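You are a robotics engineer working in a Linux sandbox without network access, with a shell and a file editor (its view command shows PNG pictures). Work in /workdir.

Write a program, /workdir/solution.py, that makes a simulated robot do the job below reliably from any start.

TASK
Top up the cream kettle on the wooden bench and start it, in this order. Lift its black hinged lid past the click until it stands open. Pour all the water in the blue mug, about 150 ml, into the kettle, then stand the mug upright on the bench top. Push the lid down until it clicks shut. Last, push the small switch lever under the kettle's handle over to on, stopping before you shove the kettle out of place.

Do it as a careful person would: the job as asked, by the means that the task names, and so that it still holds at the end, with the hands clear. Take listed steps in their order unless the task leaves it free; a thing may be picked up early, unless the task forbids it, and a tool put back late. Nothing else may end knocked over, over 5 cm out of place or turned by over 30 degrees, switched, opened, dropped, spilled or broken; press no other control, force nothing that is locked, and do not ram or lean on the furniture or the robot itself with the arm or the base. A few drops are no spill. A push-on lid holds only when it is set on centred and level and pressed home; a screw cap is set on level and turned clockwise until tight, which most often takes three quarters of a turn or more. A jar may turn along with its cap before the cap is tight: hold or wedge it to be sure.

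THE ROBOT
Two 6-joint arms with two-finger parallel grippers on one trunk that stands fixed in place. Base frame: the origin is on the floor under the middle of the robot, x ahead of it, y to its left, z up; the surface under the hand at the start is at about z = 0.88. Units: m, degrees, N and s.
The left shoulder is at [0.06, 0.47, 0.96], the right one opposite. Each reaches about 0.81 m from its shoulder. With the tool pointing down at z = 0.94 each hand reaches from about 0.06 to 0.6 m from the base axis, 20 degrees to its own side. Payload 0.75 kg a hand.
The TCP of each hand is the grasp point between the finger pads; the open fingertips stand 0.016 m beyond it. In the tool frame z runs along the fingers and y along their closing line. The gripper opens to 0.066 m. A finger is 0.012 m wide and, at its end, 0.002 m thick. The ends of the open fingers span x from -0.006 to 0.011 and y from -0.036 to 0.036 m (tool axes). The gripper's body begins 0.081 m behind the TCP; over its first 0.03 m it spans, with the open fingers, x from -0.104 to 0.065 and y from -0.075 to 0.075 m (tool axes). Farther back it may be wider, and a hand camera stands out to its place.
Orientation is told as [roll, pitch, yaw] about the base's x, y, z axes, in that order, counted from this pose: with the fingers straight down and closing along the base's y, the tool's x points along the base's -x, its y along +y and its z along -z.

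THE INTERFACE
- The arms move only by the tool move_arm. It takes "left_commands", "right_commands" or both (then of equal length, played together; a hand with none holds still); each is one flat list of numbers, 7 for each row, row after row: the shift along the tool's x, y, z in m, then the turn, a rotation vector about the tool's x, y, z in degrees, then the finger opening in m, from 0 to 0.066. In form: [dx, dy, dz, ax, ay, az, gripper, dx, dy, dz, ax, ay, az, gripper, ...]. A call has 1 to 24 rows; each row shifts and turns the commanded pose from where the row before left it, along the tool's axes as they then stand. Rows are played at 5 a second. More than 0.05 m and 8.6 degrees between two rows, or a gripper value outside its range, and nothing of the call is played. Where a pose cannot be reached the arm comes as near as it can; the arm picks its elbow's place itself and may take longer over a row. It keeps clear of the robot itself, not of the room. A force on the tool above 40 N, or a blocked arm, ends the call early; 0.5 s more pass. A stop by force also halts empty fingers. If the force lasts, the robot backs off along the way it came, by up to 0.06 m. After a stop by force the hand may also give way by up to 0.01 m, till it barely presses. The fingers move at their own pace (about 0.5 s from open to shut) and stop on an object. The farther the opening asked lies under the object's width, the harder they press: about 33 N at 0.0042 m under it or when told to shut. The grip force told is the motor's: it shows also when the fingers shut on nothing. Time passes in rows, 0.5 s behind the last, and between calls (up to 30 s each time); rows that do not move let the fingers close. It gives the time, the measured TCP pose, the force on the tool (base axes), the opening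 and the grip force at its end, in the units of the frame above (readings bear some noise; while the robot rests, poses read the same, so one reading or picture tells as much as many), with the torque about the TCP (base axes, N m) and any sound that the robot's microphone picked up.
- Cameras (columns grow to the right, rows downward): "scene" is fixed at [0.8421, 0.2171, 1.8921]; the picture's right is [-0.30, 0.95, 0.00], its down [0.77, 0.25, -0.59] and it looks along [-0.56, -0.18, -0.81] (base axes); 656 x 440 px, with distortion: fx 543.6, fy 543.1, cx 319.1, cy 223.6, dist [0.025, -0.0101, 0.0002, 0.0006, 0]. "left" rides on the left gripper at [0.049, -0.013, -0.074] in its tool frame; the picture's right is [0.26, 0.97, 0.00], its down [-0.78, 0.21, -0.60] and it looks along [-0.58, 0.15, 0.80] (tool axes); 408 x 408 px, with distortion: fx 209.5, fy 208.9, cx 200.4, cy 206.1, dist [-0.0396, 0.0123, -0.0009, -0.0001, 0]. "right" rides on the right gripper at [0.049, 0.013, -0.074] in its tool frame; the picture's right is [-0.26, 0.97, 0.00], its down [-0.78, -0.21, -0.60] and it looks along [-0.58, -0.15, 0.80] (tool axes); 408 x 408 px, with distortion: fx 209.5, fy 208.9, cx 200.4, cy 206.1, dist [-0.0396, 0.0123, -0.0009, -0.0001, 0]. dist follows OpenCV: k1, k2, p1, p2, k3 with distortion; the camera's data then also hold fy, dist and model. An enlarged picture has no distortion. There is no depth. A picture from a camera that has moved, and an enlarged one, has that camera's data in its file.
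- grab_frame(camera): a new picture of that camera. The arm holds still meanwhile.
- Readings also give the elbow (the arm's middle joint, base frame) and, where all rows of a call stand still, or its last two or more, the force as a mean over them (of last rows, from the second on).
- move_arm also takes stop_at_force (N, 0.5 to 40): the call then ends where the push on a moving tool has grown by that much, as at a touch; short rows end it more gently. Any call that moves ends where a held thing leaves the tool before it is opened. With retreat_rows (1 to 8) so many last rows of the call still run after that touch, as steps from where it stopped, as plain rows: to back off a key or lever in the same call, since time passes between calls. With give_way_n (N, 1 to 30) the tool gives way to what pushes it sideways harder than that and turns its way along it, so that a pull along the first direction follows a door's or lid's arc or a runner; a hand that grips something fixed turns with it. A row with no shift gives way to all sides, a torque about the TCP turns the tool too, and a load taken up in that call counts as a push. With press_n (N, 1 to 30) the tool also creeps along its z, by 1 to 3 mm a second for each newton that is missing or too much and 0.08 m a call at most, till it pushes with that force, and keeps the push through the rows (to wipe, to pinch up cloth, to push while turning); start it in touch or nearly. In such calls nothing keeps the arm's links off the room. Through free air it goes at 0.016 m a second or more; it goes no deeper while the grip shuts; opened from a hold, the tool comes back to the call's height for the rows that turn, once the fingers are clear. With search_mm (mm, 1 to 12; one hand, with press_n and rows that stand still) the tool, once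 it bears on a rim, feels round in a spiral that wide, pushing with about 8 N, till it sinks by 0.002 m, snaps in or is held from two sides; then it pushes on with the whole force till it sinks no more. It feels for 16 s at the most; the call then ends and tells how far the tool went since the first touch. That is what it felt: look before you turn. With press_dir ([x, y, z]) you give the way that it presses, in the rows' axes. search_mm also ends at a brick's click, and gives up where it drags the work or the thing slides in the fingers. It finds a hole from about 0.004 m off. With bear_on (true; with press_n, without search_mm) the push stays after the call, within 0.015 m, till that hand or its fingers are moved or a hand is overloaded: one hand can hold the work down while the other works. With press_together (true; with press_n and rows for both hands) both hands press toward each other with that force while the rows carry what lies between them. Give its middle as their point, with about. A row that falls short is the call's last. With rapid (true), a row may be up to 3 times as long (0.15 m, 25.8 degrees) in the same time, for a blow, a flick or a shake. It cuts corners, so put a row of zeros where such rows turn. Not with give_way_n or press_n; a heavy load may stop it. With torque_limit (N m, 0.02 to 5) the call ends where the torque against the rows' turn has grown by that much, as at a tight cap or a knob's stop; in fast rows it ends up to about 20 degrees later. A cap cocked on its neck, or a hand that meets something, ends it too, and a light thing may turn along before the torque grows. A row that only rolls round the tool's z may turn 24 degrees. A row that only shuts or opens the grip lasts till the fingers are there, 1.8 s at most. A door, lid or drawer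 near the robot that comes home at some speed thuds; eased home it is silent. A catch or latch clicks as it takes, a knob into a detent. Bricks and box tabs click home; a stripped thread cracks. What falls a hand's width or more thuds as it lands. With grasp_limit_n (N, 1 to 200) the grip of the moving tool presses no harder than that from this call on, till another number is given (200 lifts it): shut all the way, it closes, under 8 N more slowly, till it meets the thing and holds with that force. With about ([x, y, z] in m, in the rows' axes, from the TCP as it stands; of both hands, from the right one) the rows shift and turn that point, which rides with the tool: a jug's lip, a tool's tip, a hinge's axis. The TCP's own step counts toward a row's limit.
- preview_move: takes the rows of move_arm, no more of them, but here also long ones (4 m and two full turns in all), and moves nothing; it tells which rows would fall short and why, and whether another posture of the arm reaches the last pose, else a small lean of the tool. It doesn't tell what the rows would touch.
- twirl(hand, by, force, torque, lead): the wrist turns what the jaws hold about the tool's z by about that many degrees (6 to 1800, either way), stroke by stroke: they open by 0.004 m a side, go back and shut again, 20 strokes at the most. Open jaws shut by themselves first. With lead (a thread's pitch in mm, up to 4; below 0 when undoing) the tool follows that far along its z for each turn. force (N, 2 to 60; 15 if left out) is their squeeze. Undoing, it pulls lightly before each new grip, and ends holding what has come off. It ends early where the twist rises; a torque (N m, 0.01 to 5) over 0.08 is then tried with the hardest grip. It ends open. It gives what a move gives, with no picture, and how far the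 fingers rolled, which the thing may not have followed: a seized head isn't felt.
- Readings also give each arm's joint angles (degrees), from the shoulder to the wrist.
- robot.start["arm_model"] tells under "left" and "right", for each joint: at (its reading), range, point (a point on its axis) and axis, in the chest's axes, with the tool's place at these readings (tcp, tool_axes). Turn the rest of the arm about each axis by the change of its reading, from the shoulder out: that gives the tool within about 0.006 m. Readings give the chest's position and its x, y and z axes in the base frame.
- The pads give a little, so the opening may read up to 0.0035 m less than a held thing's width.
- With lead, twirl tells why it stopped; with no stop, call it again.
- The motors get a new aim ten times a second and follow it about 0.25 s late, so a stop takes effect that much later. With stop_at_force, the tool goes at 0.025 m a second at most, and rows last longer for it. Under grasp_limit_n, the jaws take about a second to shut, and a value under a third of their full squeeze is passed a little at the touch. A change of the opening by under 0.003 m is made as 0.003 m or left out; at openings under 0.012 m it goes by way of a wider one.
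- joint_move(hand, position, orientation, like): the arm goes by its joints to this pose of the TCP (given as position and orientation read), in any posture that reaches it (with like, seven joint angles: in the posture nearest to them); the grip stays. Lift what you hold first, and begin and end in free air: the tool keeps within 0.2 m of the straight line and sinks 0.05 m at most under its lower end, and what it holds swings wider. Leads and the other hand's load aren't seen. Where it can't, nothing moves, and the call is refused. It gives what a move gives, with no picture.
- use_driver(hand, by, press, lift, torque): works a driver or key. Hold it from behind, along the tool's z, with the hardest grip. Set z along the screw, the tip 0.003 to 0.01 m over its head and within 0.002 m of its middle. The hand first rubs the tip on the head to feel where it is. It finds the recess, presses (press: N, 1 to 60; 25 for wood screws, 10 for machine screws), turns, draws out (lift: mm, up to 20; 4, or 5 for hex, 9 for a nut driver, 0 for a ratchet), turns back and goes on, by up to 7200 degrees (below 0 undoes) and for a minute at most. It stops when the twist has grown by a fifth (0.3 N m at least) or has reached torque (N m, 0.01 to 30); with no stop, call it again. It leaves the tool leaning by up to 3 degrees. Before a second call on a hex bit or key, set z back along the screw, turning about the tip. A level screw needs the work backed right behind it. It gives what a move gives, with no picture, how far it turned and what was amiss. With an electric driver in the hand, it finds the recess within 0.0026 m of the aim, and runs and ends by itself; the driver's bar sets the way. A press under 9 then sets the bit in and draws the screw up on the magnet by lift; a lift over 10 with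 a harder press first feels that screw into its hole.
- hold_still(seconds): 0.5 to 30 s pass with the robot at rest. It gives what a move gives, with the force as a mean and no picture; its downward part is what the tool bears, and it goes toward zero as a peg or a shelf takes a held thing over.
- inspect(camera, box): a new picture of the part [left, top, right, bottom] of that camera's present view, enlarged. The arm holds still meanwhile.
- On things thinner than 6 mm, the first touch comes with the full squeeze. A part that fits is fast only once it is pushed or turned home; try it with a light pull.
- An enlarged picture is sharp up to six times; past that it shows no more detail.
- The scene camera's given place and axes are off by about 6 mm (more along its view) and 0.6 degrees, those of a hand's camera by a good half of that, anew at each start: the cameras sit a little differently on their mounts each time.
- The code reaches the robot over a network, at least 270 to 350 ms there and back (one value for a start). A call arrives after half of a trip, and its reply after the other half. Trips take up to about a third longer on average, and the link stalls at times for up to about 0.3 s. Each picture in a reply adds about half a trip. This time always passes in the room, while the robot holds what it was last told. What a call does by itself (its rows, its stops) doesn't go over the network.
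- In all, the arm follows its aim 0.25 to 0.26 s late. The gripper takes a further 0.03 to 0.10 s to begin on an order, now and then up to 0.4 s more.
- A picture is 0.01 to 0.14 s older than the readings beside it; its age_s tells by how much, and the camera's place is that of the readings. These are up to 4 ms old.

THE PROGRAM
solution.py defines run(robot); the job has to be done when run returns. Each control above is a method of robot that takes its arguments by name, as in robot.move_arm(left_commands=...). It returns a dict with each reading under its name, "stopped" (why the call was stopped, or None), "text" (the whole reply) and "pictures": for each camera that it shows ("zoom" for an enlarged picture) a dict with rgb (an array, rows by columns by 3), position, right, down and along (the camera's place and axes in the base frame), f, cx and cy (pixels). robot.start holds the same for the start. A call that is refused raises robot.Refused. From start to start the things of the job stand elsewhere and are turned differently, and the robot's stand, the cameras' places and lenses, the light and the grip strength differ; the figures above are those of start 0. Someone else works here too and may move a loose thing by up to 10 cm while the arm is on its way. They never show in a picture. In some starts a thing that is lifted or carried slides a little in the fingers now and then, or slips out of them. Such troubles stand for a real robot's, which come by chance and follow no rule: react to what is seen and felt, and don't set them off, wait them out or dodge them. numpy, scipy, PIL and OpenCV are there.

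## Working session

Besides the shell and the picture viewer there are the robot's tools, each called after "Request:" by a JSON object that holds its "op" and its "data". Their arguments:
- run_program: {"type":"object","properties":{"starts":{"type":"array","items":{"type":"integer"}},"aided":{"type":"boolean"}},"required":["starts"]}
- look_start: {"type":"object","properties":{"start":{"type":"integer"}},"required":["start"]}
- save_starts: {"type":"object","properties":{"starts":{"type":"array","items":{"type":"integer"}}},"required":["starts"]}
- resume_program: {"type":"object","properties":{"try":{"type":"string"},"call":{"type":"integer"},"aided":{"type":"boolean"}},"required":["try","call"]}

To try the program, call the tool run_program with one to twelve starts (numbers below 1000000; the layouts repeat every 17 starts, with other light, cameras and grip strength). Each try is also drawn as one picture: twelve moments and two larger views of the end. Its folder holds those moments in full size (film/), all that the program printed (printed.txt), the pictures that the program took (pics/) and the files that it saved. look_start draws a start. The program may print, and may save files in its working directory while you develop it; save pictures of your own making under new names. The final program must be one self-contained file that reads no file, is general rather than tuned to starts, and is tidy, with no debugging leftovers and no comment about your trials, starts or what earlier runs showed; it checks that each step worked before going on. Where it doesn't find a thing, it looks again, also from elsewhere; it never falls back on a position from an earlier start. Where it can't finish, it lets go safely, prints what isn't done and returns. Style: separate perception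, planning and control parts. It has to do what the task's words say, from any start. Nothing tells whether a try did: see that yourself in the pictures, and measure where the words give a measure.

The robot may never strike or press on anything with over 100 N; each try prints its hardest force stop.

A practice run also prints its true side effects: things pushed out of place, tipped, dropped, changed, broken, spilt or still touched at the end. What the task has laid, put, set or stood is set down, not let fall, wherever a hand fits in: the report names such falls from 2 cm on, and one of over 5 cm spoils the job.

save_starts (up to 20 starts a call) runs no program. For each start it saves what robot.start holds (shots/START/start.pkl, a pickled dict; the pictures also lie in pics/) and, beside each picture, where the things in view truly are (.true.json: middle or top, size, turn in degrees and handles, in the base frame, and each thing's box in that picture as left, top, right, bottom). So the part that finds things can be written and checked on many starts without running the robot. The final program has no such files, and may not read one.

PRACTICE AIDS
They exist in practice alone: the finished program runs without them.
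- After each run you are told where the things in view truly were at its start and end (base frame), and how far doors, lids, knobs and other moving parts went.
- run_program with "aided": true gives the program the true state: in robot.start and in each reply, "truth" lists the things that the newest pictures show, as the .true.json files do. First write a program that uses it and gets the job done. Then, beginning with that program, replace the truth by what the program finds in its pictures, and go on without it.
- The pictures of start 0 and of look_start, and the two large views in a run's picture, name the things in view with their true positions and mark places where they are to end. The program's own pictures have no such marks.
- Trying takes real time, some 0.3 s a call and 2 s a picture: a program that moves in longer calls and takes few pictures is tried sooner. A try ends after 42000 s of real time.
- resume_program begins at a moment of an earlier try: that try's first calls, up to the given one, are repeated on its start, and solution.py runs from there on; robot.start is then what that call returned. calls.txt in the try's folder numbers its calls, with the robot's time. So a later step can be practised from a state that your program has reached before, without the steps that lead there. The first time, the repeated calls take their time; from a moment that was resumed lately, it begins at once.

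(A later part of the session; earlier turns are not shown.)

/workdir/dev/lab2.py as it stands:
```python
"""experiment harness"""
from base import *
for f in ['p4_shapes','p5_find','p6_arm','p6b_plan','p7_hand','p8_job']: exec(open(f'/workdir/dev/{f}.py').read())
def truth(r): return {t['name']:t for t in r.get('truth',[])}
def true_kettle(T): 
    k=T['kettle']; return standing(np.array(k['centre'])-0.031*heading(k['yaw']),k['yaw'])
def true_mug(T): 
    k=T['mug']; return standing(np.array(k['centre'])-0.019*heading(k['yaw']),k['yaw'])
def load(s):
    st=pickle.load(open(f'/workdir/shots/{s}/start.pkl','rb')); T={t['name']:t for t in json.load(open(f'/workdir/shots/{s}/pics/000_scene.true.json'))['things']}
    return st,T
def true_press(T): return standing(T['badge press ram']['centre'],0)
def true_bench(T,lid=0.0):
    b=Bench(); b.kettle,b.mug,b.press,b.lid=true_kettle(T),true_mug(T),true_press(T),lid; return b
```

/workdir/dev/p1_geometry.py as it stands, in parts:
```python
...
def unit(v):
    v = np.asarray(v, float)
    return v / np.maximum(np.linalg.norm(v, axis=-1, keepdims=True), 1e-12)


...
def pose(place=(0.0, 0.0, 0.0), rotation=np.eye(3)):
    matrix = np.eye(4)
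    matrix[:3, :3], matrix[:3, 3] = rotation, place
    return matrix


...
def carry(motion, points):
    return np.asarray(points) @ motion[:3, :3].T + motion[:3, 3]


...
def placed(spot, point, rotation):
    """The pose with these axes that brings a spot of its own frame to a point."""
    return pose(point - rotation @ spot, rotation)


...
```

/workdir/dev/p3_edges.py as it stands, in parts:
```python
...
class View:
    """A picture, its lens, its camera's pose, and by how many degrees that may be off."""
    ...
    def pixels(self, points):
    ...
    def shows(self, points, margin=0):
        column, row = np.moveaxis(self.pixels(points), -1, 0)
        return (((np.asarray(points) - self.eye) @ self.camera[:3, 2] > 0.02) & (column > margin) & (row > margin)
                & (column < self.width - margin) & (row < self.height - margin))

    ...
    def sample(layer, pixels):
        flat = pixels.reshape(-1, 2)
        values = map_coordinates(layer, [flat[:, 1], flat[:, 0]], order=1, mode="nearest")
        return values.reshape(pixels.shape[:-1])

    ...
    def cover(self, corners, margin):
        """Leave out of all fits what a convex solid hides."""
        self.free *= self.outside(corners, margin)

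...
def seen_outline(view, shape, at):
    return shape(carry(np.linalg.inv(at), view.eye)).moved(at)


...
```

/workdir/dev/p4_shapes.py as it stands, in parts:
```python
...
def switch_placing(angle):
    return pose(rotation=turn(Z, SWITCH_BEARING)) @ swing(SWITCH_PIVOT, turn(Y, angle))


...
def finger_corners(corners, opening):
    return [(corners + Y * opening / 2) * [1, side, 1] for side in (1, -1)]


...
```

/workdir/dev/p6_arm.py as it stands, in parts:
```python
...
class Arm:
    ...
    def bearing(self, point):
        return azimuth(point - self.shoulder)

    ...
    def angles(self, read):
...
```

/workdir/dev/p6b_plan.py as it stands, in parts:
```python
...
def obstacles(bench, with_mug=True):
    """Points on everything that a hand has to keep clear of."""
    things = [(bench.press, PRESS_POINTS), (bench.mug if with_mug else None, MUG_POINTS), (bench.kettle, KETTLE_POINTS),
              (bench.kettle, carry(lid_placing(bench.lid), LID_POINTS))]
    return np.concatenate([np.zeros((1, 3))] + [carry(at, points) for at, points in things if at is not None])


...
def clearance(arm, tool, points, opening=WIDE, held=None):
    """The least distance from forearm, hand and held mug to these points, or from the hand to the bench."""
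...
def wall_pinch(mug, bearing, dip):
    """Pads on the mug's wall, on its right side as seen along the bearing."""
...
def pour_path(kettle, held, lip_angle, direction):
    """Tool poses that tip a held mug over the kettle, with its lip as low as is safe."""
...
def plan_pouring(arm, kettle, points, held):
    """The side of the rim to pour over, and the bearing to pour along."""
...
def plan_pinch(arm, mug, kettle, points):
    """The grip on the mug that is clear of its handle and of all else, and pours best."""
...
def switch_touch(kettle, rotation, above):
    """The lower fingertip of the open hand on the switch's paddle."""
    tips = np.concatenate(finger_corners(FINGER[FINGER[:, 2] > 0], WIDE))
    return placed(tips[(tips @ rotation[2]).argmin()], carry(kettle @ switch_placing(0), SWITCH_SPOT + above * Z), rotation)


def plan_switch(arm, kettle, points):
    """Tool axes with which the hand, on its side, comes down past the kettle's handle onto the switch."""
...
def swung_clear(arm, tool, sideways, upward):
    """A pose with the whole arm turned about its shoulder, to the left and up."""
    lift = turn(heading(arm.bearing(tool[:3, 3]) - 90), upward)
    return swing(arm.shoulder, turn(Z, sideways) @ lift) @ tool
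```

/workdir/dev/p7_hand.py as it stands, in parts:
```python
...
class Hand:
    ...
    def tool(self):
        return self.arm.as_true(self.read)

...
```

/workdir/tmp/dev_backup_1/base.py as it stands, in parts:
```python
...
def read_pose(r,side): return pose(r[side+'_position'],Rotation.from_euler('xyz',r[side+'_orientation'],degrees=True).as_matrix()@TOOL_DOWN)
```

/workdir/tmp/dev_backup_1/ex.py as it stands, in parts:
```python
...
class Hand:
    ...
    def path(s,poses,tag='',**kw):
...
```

View /workdir/tmp/a.png

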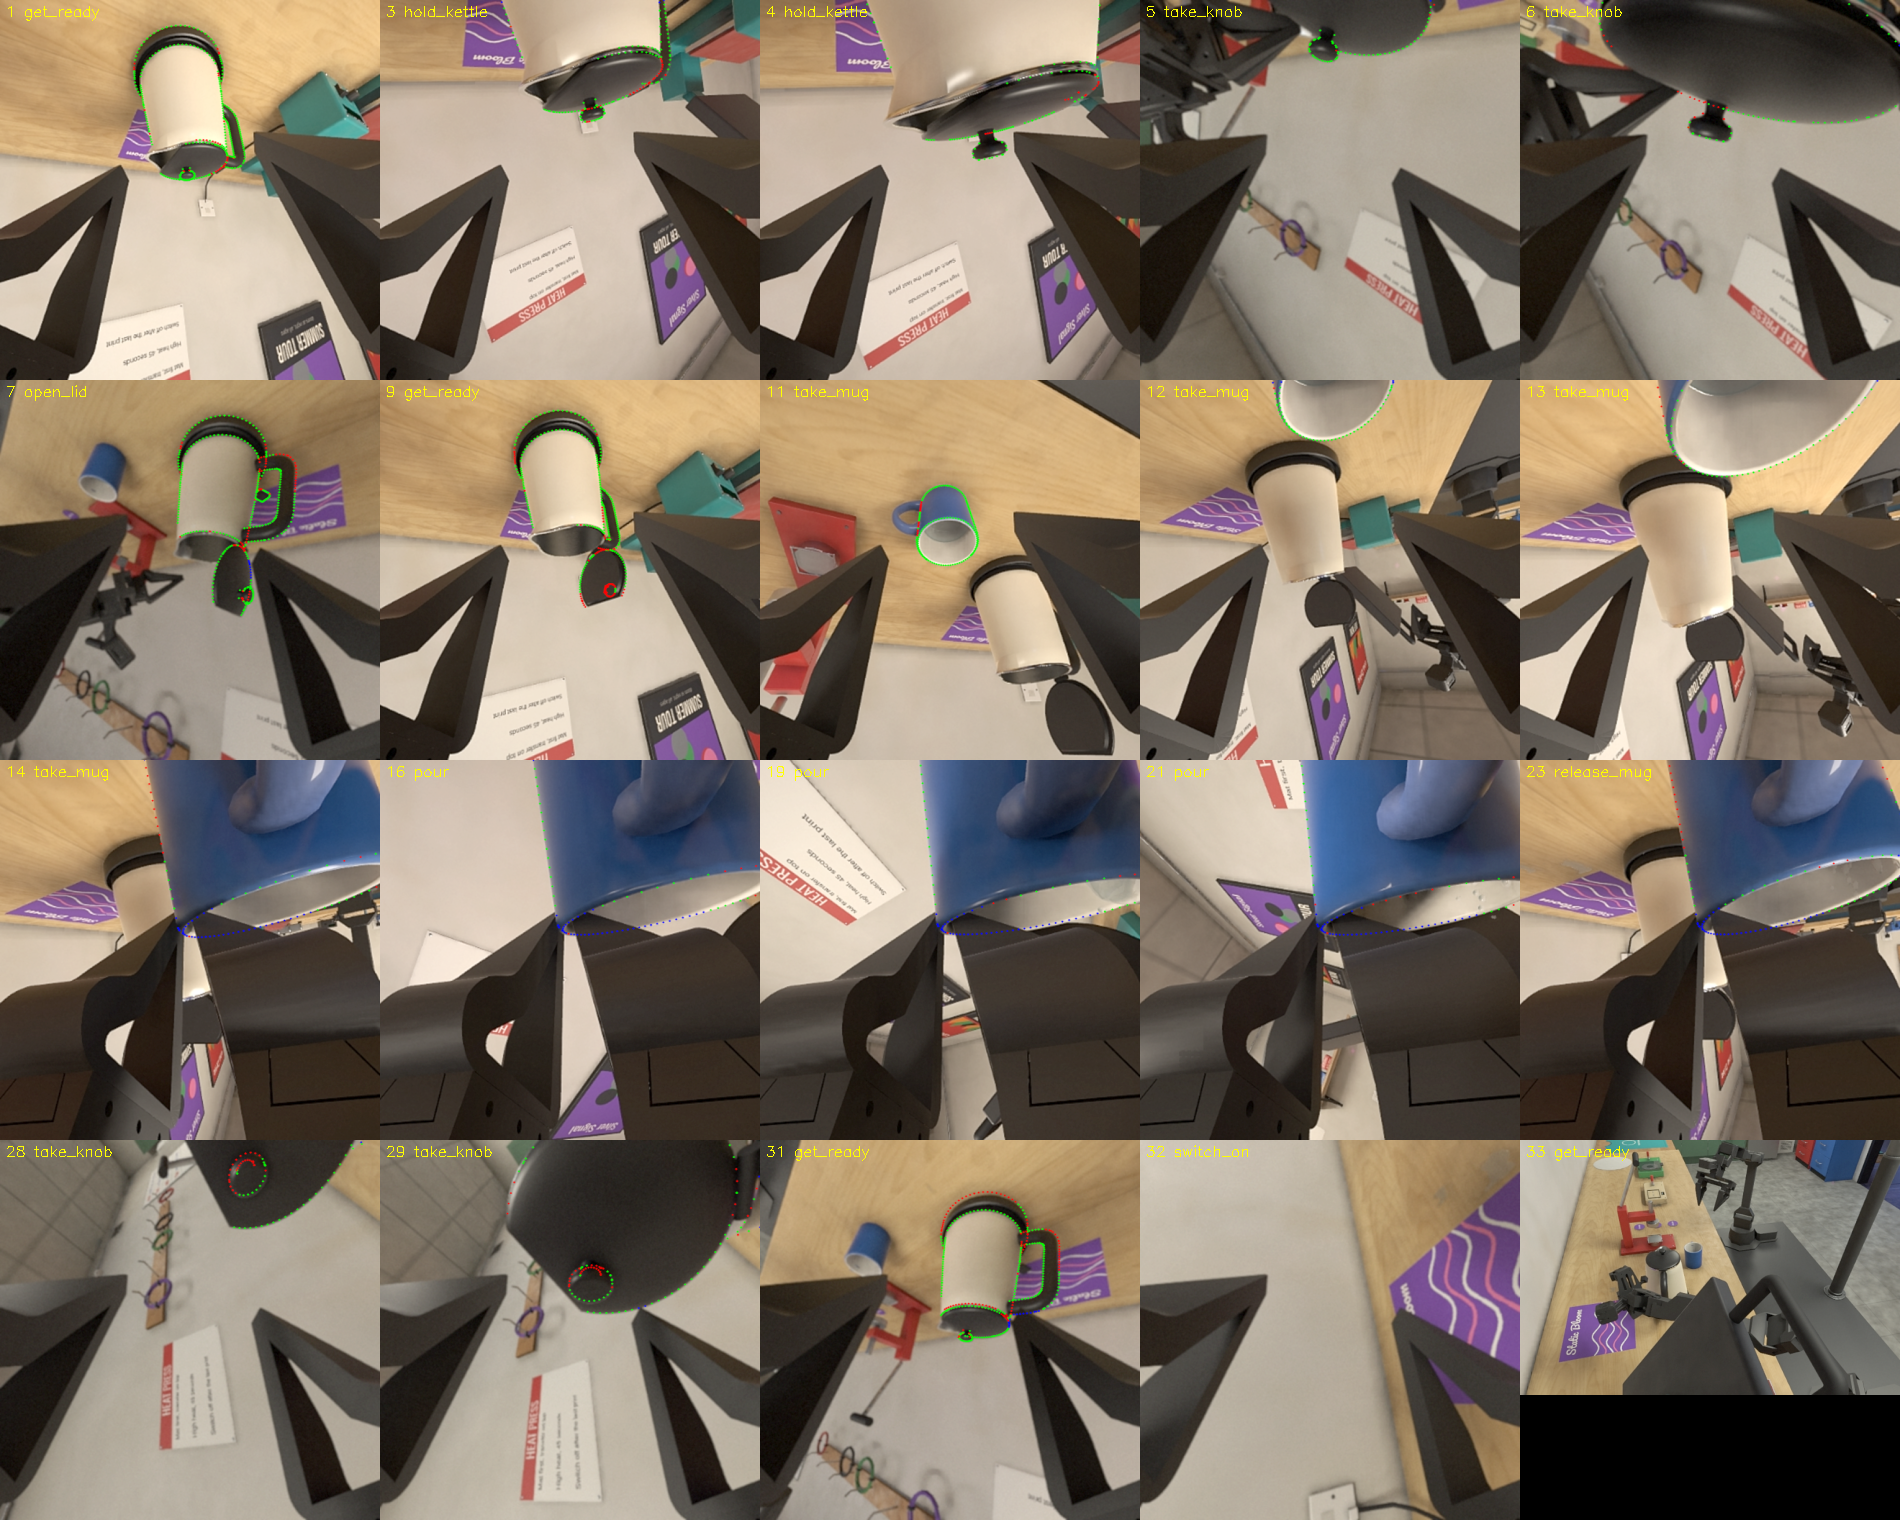

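```bash
cd /workdir/dev; cat > tvis.py <<'E'
from lab2 import *
def visible(st,side,tool,shape,at):
    v=View(st['pictures'][side]); mount=inv(read_pose(st,side))@v.camera; v.camera=tool@mount
    for f in finger_corners(np.r_[FINGER,FINGER_ROOT],WIDE): v.cover(carry(tool,f),3)
    o=seen_outline(v,shape,at); return int((v.sample(v.free,v.pixels(o.points))*v.shows(o.points)).sum()),v,mount
for s in (0,11,8,12,5):
    st,T=load(s); b=true_bench(T); K=b.kettle; L=Arm(st,'left'); pts=obstacles(b); rot=plan_switch(L,K,pts); o=f'{s}'
    for sw,up in ((4,10),(3,4),(2,6),(2,3),(1.5,4),(1,6),(1,3),(1,1.2),(0.5,2),(0.5,4)):
        t=swung_clear(L,switch_touch(K,rot,0.012),sw,up); n,v,m=visible(st,'left',t,kettle_outline,K)
        o+=f' |{sw},{up}: n{n} {v.pixels(carry(K@switch_placing(0),SWITCH_SPOT)).astype(int)} c{clearance(L,t,pts)*1000:.0f}'
    print(o)
    b.lid=82; R=Arm(st,'right'); M=b.mug; pts=obstacles(b); p=plan_pinch(R,M,K,obstacles(b,False)); held=inv(wall_pinch(M,*p[1:]))@M; pl=plan_pouring(R,K,obstacles(b,False),held); path=pour_path(K,held,*pl[1:]); o='   '
    for stage,back in itertools.product((3,4,5),(0.06,0.12)):
        t=path[stage]@pose(-back*Z); n,v,m=visible(st,'right',t,partial(kettle_outline,lid=82),K); o+=f' |{stage},{back}: n{n} c{clearance(R,t,pts)*1000:.0f} {R.angles(t)[3:].astype(int)}'
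    print(o); o='   '
    for dist,dip,roll,sw in ((0.3,20,-70,0),(0.3,20,70,0),(0.3,25,-90,-20),(0.3,25,-90,20),(0.3,30,-90,-10),(0.28,15,-90,-10)):
        e=m[:3,3]; tg=carry(K,0.2*Z); t=placed(e+dist*unit(TIP_EDGE-e),tg,aim(R.bearing(tg)+sw,dip,roll)); n,v,m=visible(st,'right',t,partial(kettle_outline,lid=82),K); o+=f' |{dip},{roll},{sw}: n{n} c{clearance(R,t,pts)*1000:.0f} {R.angles(t).astype(int)}'
    print(o)
E
python3 tvis.py
```

```text
0 |4,10: n54 [393 163] c52 |3,4: n74 [343 155] c27 |2,6: n81 [348 179] c18 |2,3: n79 [325 169] c17 |1.5,4: n82 [328 181] c12 |1,6: n74 [340 195] c10 |1,3: n69 [315 187] c9 |1,1.2: n64 [297 182] c10 |0.5,2: n63 [301 194] c9 |0.5,4: n70 [320 198] c4
    |3,0.06: n6 c50 [-74  50  17] |3,0.12: n9 c77 [-74  59  17] |4,0.06: n63 c49 [-92  47  27] |4,0.12: n69 c70 [-90  56  26] |5,0.06: n71 c42 [-111   52   35] |5,0.12: n81 c61 [-107   61   34]
    |20,-70,0: n216 c87 [  20  -27  129   66   23 -142] |20,70,0: n327 c133 [ 68 -23 118 -56  29 132] |25,-90,-20: n242 c134 [ 63 -25 117 -56  45 -23] |25,-90,20: n196 c113 [   0   -2  100   65   62 -175] |30,-90,-10: n212 c134 [ 39 -25 111 -10  34 -77] |15,-90,-10: n195 c90 [ 43 -26 131 -89  10   2]
11 |4,10: n55 [390 156] c48 |3,4: n74 [341 149] c24 |2,6: n79 [348 174] c16 |2,3: n78 [324 163] c15 |1.5,4: n76 [329 176] c11 |1,6: n73 [342 190] c8 |1,3: n66 [317 182] c7 |1,1.2: n64 [299 177] c9 |0.5,2: n63 [304 189] c9 |0.5,4: n65 [322 194] c3
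    |3,0.06: n5 c57 [-79  37  22] |3,0.12: n20 c81 [-80  43  24] |4,0.06: n54 c43 [-103   35   36] |4,0.12: n75 c65 [-102   40   37] |5,0.06: n63 c43 [-124   40   45] |5,0.12: n85 c61 [-122   47   45]
    |20,-70,0: n210 c85 [  28  -10  118   77   14 -152] |20,70,0: n324 c133 [ 61  -8 107 -54  20 128] |25,-90,-20: n241 c127 [ 57  -9 107 -57  37 -22] |25,-90,20: n194 c72 [   9    9   88   64   54 -170] |30,-90,-10: n210 c134 [ 41 -10 101 -14  30 -73] |15,-90,-10: n194 c86 [  44   -8  119 -118   11   31]
8 |4,10: n94 [359 130] c58 |3,4: n92 [311 141] c45 |2,6: n97 [331 157] c37 |2,3: n95 [304 156] c38 |1.5,4: n97 [315 164] c34 |1,6: n98 [334 171] c30 |1,3: n91 [307 173] c32 |1,1.2: n81 [289 173] c33 |0.5,2: n80 [298 182] c29 |0.5,4: n90 [317 180] c28
    |3,0.06: n6 c64 [-71  49  14] |3,0.12: n27 c89 [-72  57  15] |4,0.06: n62 c46 [-91  45  25] |4,0.12: n83 c70 [-90  53  25] |5,0.06: n66 c42 [-111   50   34] |5,0.12: n86 c62 [-109   58   34]
    |20,-70,0: n220 c109 [  37  -18  123   72   17 -147] |20,70,0: n313 c133 [ 75 -15 112 -55  23 130] |25,-90,-20: n205 c133 [ 71 -16 112 -57  40 -22] |25,-90,20: n211 c118 [  16    3   94   65   57 -173] |30,-90,-10: n197 c128 [ 52 -16 106 -13  31 -74] |15,-90,-10: n180 c106 [  55  -16  125 -110   11   23]
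12 |4,10: n87 [363 174] c54 |3,4: n81 [326 162] c35 |2,6: n75 [332 186] c28 |2,3: n75 [313 173] c27 |1.5,4: n69 [317 186] c23 |1,6: n69 [326 201] c20 |1,3: n66 [307 190] c19 |1,1.2: n65 [293 182] c21 |0.5,2: n64 [297 195] c16 |0.5,4: n65 [311 202] c15
    |3,0.06: n5 c56 [-77  37  19] |3,0.12: n24 c81 [-79  42  22] |4,0.06: n54 c43 [-101   34   33] |4,0.12: n77 c66 [-102   39   36] |5,0.06: n63 c43 [-123   39   43] |5,0.12: n85 c62 [-122   45   45]
    |20,-70,0: n209 c85 [  33   -5  114   80   12 -154] |20,70,0: n325 c133 [ 62  -3 102 -52  18 126] |25,-90,-20: n234 c127 [ 59  -4 102 -57  35 -22] |25,-90,20: n198 c117 [  14   13   83   63   52 -168] |30,-90,-10: n205 c133 [ 45  -4  96 -15  29 -72] |15,-90,-10: n190 c88 [  47   -3  114 -121   12   34]
5 |4,10: n88 [368 180] c60 |3,4: n83 [330 166] c42 |2,6: n75 [333 190] c33 |2,3: n77 [315 177] c33 |1.5,4: n70 [317 189] c28 |1,6: n70 [325 204] c25 |1,3: n68 [306 193] c24 |1,1.2: n66 [293 185] c26 |0.5,2: n64 [294 197] c20 |0.5,4: n66 [308 204] c19
    |3,0.06: n6 c56 [-74  51  18] |3,0.12: n13 c82 [-74  61  18] |4,0.06: n59 c48 [-92  49  27] |4,0.12: n73 c70 [-89  58  25] |5,0.06: n66 c42 [-110   54   35] |5,0.12: n83 c61 [-106   63   32]
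    |20,-70,0: n216 c122 [  20  -33  132   63   28 -140] |20,70,0: n324 c133 [ 77 -28 120 -56  34 132] |25,-90,-20: n228 c135 [ 72 -30 120 -56  49 -23] |25,-90,20: n200 c99 [   0   -6  103   66   66 -177] |30,-90,-10: n203 c132 [ 44 -31 114  -9  36 -79] |15,-90,-10: n187 c110 [ 48 -33 135 -71  11 -15]
```

```bash
cd /workdir; ls; ls dev; wc -l dev/p*.py; cat solution.py; cat dev/p0_head.py dev/p1_geometry.py dev/p3_edges.py
```

```text
dev
pics
runs
shots
solution.py
start0
tmp
__pycache__
base.py
bundle.py
cal.py
ex.py
exp_pour.py
fing0.py
fing1.py
fric.py
fric2.py
fric3.py
fric4.py
kfit.py
kfit2.py
kfit3.py
kin.py
krect.py
lab.py
lab2.py
lab3.py
mfit.py
mont.py
ov0.py
p0_head.py
p1_geometry.py
p3_edges.py
p4_shapes.py
p5_find.py
p6_arm.py
p6b_plan.py
p7_hand.py
p8_job.py
t2.py
tfind.py
tplan.py
tpress.py
tsw.py
tvis.py
   12 dev/p0_head.py
   91 dev/p1_geometry.py
  290 dev/p3_edges.py
  117 dev/p4_shapes.py
  113 dev/p5_find.py
   74 dev/p6_arm.py
  235 dev/p6b_plan.py
  135 dev/p7_hand.py
  336 dev/p8_job.py
 1403 total
import sys; sys.path.insert(0,'/workdir/dev')
from lab3 import run
import itertools
from functools import partial
from typing import NamedTuple

import cv2
import numpy as np
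from numpy.linalg import inv
from scipy.ndimage import gaussian_filter1d, map_coordinates, maximum_filter
from scipy.spatial import ConvexHull
from scipy.spatial.transform import Rotation

BENCH_Z = 0.88
# ---------------------------------------------------------------------------
# Geometry helpers. A pose is a 4 x 4 matrix; angles are in degrees.
# ---------------------------------------------------------------------------

X, Y, Z = np.eye(3)
TOOL_DOWN = np.diag([-1.0, 1.0, -1.0])


def unit(v):
    v = np.asarray(v, float)
    return v / np.maximum(np.linalg.norm(v, axis=-1, keepdims=True), 1e-12)


def turn(axis, angle):
    return Rotation.from_rotvec(unit(axis) * np.radians(angle)).as_matrix()


def turn_vector(rotation):
    return Rotation.from_matrix(rotation).as_rotvec(degrees=True)


def turn_by(vector):
    return Rotation.from_rotvec(vector, degrees=True).as_matrix()


def pose(place=(0.0, 0.0, 0.0), rotation=np.eye(3)):
    matrix = np.eye(4)
    matrix[:3, :3], matrix[:3, 3] = rotation, place
    return matrix


def swing(pivot, rotation):
    """The rigid motion that turns everything about a point."""
    return pose(pivot - rotation @ pivot, rotation)


def carry(motion, points):
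    return np.asarray(points) @ motion[:3, :3].T + motion[:3, 3]


def heading(angle):
    return np.array([np.cos(np.radians(angle)), np.sin(np.radians(angle)), 0.0])


def azimuth(vector):
    return np.degrees(np.arctan2(vector[1], vector[0]))


def wrap(angle):
    return (angle + 180.0) % 360.0 - 180.0


def aim(bearing, dip, roll=0.0):
    """Tool axes with the fingers pointing along a bearing, so far below level."""
    return turn(Z, bearing) @ turn(Y, dip - 90.0) @ TOOL_DOWN @ turn(Z, roll)


def blend(first, second, share):
    step = turn_vector(second[:3, :3] @ first[:3, :3].T)
    return pose(first[:3, 3] + share * (second[:3, 3] - first[:3, 3]),
                turn_by(share * step) @ first[:3, :3])


def apart(first, second):
    """Distance and angle between two poses."""
    return (np.linalg.norm(second[:3, 3] - first[:3, 3]),
            np.linalg.norm(turn_vector(second[:3, :3] @ first[:3, :3].T)))


def tilt_of(at):
    return np.degrees(np.arccos(np.clip(at[2, 2], -1, 1)))


def standing(place, yaw):
    """Pose of a thing that stands upright on the bench."""
    return pose([place[0], place[1], BENCH_Z], turn(Z, yaw))


def placed(spot, point, rotation):
    """The pose with these axes that brings a spot of its own frame to a point."""
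    return pose(point - rotation @ spot, rotation)


def stepped(poses, length, angle):
    """A path through these poses in short steps, without the first pose."""
    path = []
    for start, end in zip(poses, poses[1:]):
        distance, turned = apart(start, end)
        count = int(max(1, np.ceil(distance / length), np.ceil(turned / angle)))
        path += [blend(start, end, share) for share in np.arange(1, count + 1) / count]
    return path
# ---------------------------------------------------------------------------
# Perception: outlines of shapes, and fitting them to pictures.
# ---------------------------------------------------------------------------

DARK, CREAM, BLUE, WHITE = range(4)


class Outline(NamedTuple):
    """Points on a thing's edges, the ways along and out across each, and the colour inside."""
    points: np.ndarray
    along: np.ndarray
    outward: np.ndarray
    colour: np.ndarray

    def only(self, keep):
        return Outline(*(field[keep] for field in self))

    def moved(self, motion):
        back = motion[:3, :3].T
        return Outline(carry(motion, self.points), self.along @ back, self.outward @ back, self.colour)


def joined(*outlines):
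    return Outline(*(np.concatenate(fields) for fields in zip(*outlines)))


class Surface:
    """Pairs of neighbouring surface points; the silhouette runs between those that face apart."""

    def __init__(self, grids, colour):
        ends = [np.concatenate(grid, axis=-1) for grid in grids]
        self.first = np.concatenate([part.reshape(-1, 6) for g in ends for part in (g[:-1], g[:, :-1])])
        self.second = np.concatenate([part.reshape(-1, 6) for g in ends for part in (g[1:], g[:, 1:])])
        self.colour = colour

    def silhouette(self, eye):
        a, b = (((eye - end[:, :3]) * end[:, 3:]).sum(1) for end in (self.first, self.second))
        cross = a * b < 0
        share = (a[cross] / (a[cross] - b[cross]))[:, None]
        found = self.first[cross] + share * (self.second[cross] - self.first[cross])
        points, normals = found[:, :3], unit(found[:, 3:])
        return Outline(points, unit(np.cross(points - eye, normals)), normals,
                       np.full(len(points), self.colour))


def turned_surface(profile, colour, around=72, step=0.006):
    """A solid of revolution from its (radius, height) corners, listed from the bottom up."""
    rows = []
    for start, end in zip(np.array(profile[:-1]), np.array(profile[1:])):
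        along = unit(end - start)
        for share in np.linspace(0, 1, int(np.linalg.norm(end - start) / step) + 2):
            rows.append([*(start + share * (end - start)), along[1], -along[0]])
    radius, height, out, up = np.array(rows).T[:, :, None, None]
    spokes = np.array([heading(a) for a in np.linspace(0, 360, around + 1)])
    return Surface([(radius * spokes + height * Z, out * spokes + up * Z)], colour)


def spaced(path, step):
    """Points at even steps along a line of corners."""
    path = np.array(path, float)
    length = np.r_[0, np.cumsum(np.linalg.norm(np.diff(path, axis=0), axis=1))]
    at = np.linspace(0, length[-1], int(length[-1] / step) + 2)
    return np.stack([np.interp(at, length, column) for column in path.T], axis=1)


def tube_surface(path, radius, colour, step=0.005):
    """A round bar along a path that lies in the x-z plane."""
    line = spaced(path, step)
    side = np.cross(unit(np.gradient(line, axis=0)), Y)
    angle = np.linspace(0, 2 * np.pi, 13)[None, :, None]
    normals = np.cos(angle) * side[:, None] + np.sin(angle) * Y
    return Surface([(line[:, None] + radius * normals, normals)], colour)


def hull_surface(corners, colour, step=0.003):
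    """The convex solid with these corners."""
    hull = ConvexHull(corners)
    grids = []
    for face, neighbours in enumerate(hull.neighbors):
        for other in neighbours[neighbours > face]:
            normals = hull.equations[[face, other], :3]
            if normals[0] @ normals[1] < 0.9999:
                edge = np.intersect1d(hull.simplices[face], hull.simplices[other])
                line = spaced(hull.points[edge], step)
                line = (line[:-1] + line[1:]) / 2
                grids.append((np.stack([line, line], 1), np.broadcast_to(normals, (len(line), 2, 3))))
    return Surface(grids, colour)


def box_corners(low, high):
    return np.array(list(itertools.product(*zip(low, high))))


def box_points(low, high, step=0.015):
    axes = [np.linspace(a, b, int((b - a) / step) + 2) for a, b in zip(low, high)]
    return np.stack(np.meshgrid(*axes), axis=-1).reshape(-1, 3)


def ring(radius, height, colour, around=72):
    """A level circle with the colour inside it."""
    out = np.array([heading(a) for a in np.arange(0, 360, 360 / around)])
    return Outline(radius * out + height * Z, np.cross(Z, out), out, np.full(around, colour))


def seam(radius, height, colour, eye):
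    """The near side of a circle round a turned body, with the colour below it."""
    circle = ring(radius, height, colour)
    near = (unit((eye - circle.points) * [1, 1, 0]) * circle.outward).sum(1) > 0.15
    return circle._replace(outward=np.tile(Z, (len(near), 1))).only(near)


def unhidden(outline, eye, profile, reach=0.26):
    """The part of an outline that a turned body with this profile does not hide."""
    steps = np.arange(0.004, reach, 0.004)[None, :, None]
    rays = outline.points[:, None] + steps * unit(eye - outline.points)[:, None]
    radius, height = np.array(profile).T
    body = np.interp(rays[..., 2], height, radius, left=0, right=0) - 0.0008
    return outline.only(~(np.hypot(rays[..., 0], rays[..., 1]) < body).any(1))


class View:
    """A picture, its lens, its camera's pose, and by how many degrees that may be off."""

    def __init__(self, picture, error=0.7):
        self.picture, self.error = picture, error
        self.camera = pose(picture["position"], Rotation.from_matrix(
            np.array([picture[axis] for axis in ("right", "down", "along")]).T).as_matrix())
        rgb = cv2.GaussianBlur(picture["rgb"].astype(np.float32), (0, 0), 0.9)
        total = rgb.sum(2) + 24.0
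        self.light = np.log(total / np.percentile(total, 90))
        self.blue = (rgb[..., 2] - rgb[..., 0]) / total
        self.green = (rgb[..., 1] - rgb[..., 0]) / total
        self.height, self.width = total.shape
        self.free = np.zeros(total.shape, np.float32)
        self.free[3:-3, 3:-3] = 1.0

    @property
    def eye(self):
        return self.camera[:3, 3]

    def pixels(self, points):
        local = (np.asarray(points) - self.eye) @ self.camera[:3, :3]
        depth = np.maximum(local[..., 2], 0.005)
        x, y = np.clip(local[..., 0] / depth, -2, 2), np.clip(local[..., 1] / depth, -2, 2)
        k1, k2, p1, p2, _ = self.picture.get("dist", np.zeros(5))
        r2 = x * x + y * y
        scale = 1 + k1 * r2 + k2 * r2 * r2
        u = x * scale + 2 * p1 * x * y + p2 * (r2 + 2 * x * x)
        v = y * scale + p1 * (r2 + 2 * y * y) + 2 * p2 * x * y
        focal = self.picture["f"]
        return np.stack([focal * u + self.picture["cx"],
                         self.picture.get("fy", focal) * v + self.picture["cy"]], axis=-1)

    def shows(self, points, margin=0):
        column, row = np.moveaxis(self.pixels(points), -1, 0)
        return (((np.asarray(points) - self.eye) @ self.camera[:3, 2] > 0.02) & (column > margin) & (row > margin)
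                & (column < self.width - margin) & (row < self.height - margin))

    def pixels_per_metre(self, point):
        return self.picture["f"] / np.linalg.norm(point - self.eye)

    @staticmethod
    def sample(layer, pixels):
        flat = pixels.reshape(-1, 2)
        values = map_coordinates(layer, [flat[:, 1], flat[:, 0]], order=1, mode="nearest")
        return values.reshape(pixels.shape[:-1])

    def outside(self, corners, margin):
        """The pixels that lie more than a margin off a convex solid."""
        solid = np.zeros(self.free.shape, np.uint8)
        cv2.fillConvexPoly(solid, cv2.convexHull(np.round(self.pixels(corners)).astype(np.int32)), 1)
        return cv2.dilate(solid, np.ones((2 * margin + 1,) * 2, np.uint8)) == 0

    def cover(self, corners, margin):
        """Leave out of all fits what a convex solid hides."""
        self.free *= self.outside(corners, margin)

    def trace(self, outline):
        """Each outline point's pixel, and the direction across the edge there."""
        here = self.pixels(outline.points)
        across = unit(self.pixels(outline.points + 2e-4 * outline.along) - here)[:, ::-1] * [1, -1]
        outward = self.pixels(outline.points + 2e-4 * outline.outward) - here
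        return here, across * np.sign((across * outward).sum(1, keepdims=True))

    def contrast(self, pixels, across, colour, gap=1.3):
        """From 0 to 1: how much the picture looks like the expected edge at these pixels."""
        inner, outer = pixels - gap * across, pixels + gap * across
        light_in, blue_in = self.sample(self.light, inner), self.sample(self.blue, inner)
        lighter = self.sample(self.light, outer) - light_in
        bluer = self.sample(self.blue, outer) - blue_in
        dark = lighter / 0.5 * np.clip((-0.15 - light_in) / 0.4, 0, 1)
        cream = np.hypot(lighter / 0.4, bluer / 0.07) * np.clip((light_in + 1.1) / 0.4, 0, 1) - 0.1
        blue = (lighter / 1.0 - bluer / 0.16) * np.clip((blue_in + 0.14) / 0.08, 0, 1)
        white = -lighter / 0.35 * np.clip((blue_in + 0.14) / 0.06, 0, 1) * np.clip((light_in + 0.9) / 0.4, 0, 1)
        strength = np.maximum(np.choose(colour, [dark, cream, blue, white]), 0)
        return strength / (0.6 + strength) * self.sample(self.free, pixels)

    def agreement(self, outline, slack=1.5):
        """The contrast at each outline point, or up to slack pixels beside it."""
        here, across = self.trace(outline)
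        offsets = np.linspace(-slack, slack, 3)[None, :, None]
        return self.contrast(here[:, None] + offsets * across[:, None], across[:, None],
                             outline.colour[:, None]).max(1)

    def match(self, outline, slack=1.5):
        """Mean contrast along the part of an outline that is in view."""
        return self.agreement(outline, slack).sum() / (self.sample(self.free, self.pixels(outline.points)).sum() + 5.0)


class Fit(NamedTuple):
    pose: np.ndarray
    support: float
    count: int


def seen_outline(view, shape, at):
    return shape(carry(np.linalg.inv(at), view.eye)).moved(at)


def nearest_edges(view, outline, reach):
    """Offset in pixels to the likeliest edge across each outline point, and its contrast."""
    here, across = view.trace(outline)
    offsets = np.arange(-reach - 1.0, reach + 1.01, 0.5)
    profile = view.contrast(here[:, None] + offsets[None, :, None] * across[:, None],
                            across[:, None], outline.colour[:, None])
    before, middle, after = profile[:, :-2], profile[:, 1:-1], profile[:, 2:]
    peaks = np.where((middle >= before) & (middle > after), middle, 0.0)
    best = (peaks * np.exp(-0.5 * (offsets[1:-1] / reach) ** 2)).argmax(1)
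    rows = np.arange(len(best))
    low, top, high = before[rows, best], middle[rows, best], after[rows, best]
    fine = np.clip(0.25 * (high - low) / np.maximum(2 * top - low - high, 1e-6), -0.25, 0.25)
    return here, across, offsets[best + 1] + fine, peaks[rows, best] * view.sample(view.free, here)


def refine(view, shape, start, expected, pivot, spread, reaches=(9, 6, 4, 3, 2, 2)):
    """Move a shape onto the picture's edges; spread says how far from expected it may well be."""
    spread = np.array(spread, float)

    def motion(steps):
        return pose(steps[3:] * spread[3:]) @ swing(pivot, turn_by(steps[:3] * spread[:3]))

    offset = start @ np.linalg.inv(expected)
    steps = np.r_[turn_vector(offset[:3, :3]), carry(offset, pivot) - pivot] / spread
    for reach in reaches:
        at = motion(steps) @ expected
        outline = seen_outline(view, shape, at)
        here, across, gap, strength = nearest_edges(view, outline, reach)
        points = carry(np.linalg.inv(motion(steps)), outline.points)
        slope = np.stack([((view.pixels(carry(motion(steps + 0.01 * one), points)) - here) * across).sum(1)
                          for one in np.eye(6)], axis=1) / 0.01
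        change = np.zeros(6)
        for scale in (reach, reach / 2, reach / 3, reach / 3):
            weight = 0.25 * strength ** 2 / (1 + ((gap - slope @ change) / scale) ** 2) ** 2
            change = np.linalg.solve(slope.T @ (weight[:, None] * slope) + np.eye(6),
                                     slope.T @ (weight * gap) - steps)
        steps = steps + change
    at = motion(steps) @ expected
    here, _, gap, strength = nearest_edges(view, seen_outline(view, shape, at), 2)
    agree = int(((strength > 0.2) & (np.abs(gap) < 1.5)).sum())
    return Fit(at, agree / max(view.sample(view.free, here).sum(), 1.0), agree)


def shifted_guesses(view, shape, expected, radius, count):
    """Poses at which the shape, slid across the picture by up to radius pixels, matches best."""
    outline = seen_outline(view, shape, expected)
    outline = outline.only(view.shows(outline.points, margin=-radius))
    if len(outline.points) < 10:
        return []
    outline = outline.only(slice(None, None, max(1, len(outline.points) // 160)))
    here, across = view.trace(outline)
    steps = np.arange(-radius, radius + 1, 3.0)
    shifts = np.stack(np.meshgrid(steps, steps), axis=-1)
    score = view.contrast(here + shifts[:, :, None], across, outline.colour, gap=3.0).sum(2)
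    peaks = np.argwhere(score == maximum_filter(score, size=5))
    middle = outline.points.mean(0)
    sideways = np.linalg.svd((middle - view.eye)[None])[2][1:]
    slope = (view.pixels(middle + 1e-3 * sideways) - view.pixels(middle)) / 1e-3
    guesses = []
    for row, column in sorted(peaks, key=lambda peak: -score[tuple(peak)])[:count]:
        target = middle + np.linalg.solve(slope.T, shifts[row, column]) @ sideways
        bend = np.cross(unit(middle - view.eye), unit(target - view.eye))
        guesses.append(swing(view.eye, turn_by(np.degrees(bend))) @ expected)
    return guesses


def fit_shape(view, shape, expected, pivot, spread, radius):
    """The best of several fits that begin round the expected pose."""
    starts = [expected] + shifted_guesses(view, shape, expected, radius, 3)
    return max((refine(view, shape, start, expected, pivot, spread) for start in starts),
               key=lambda fit: fit.count)
```

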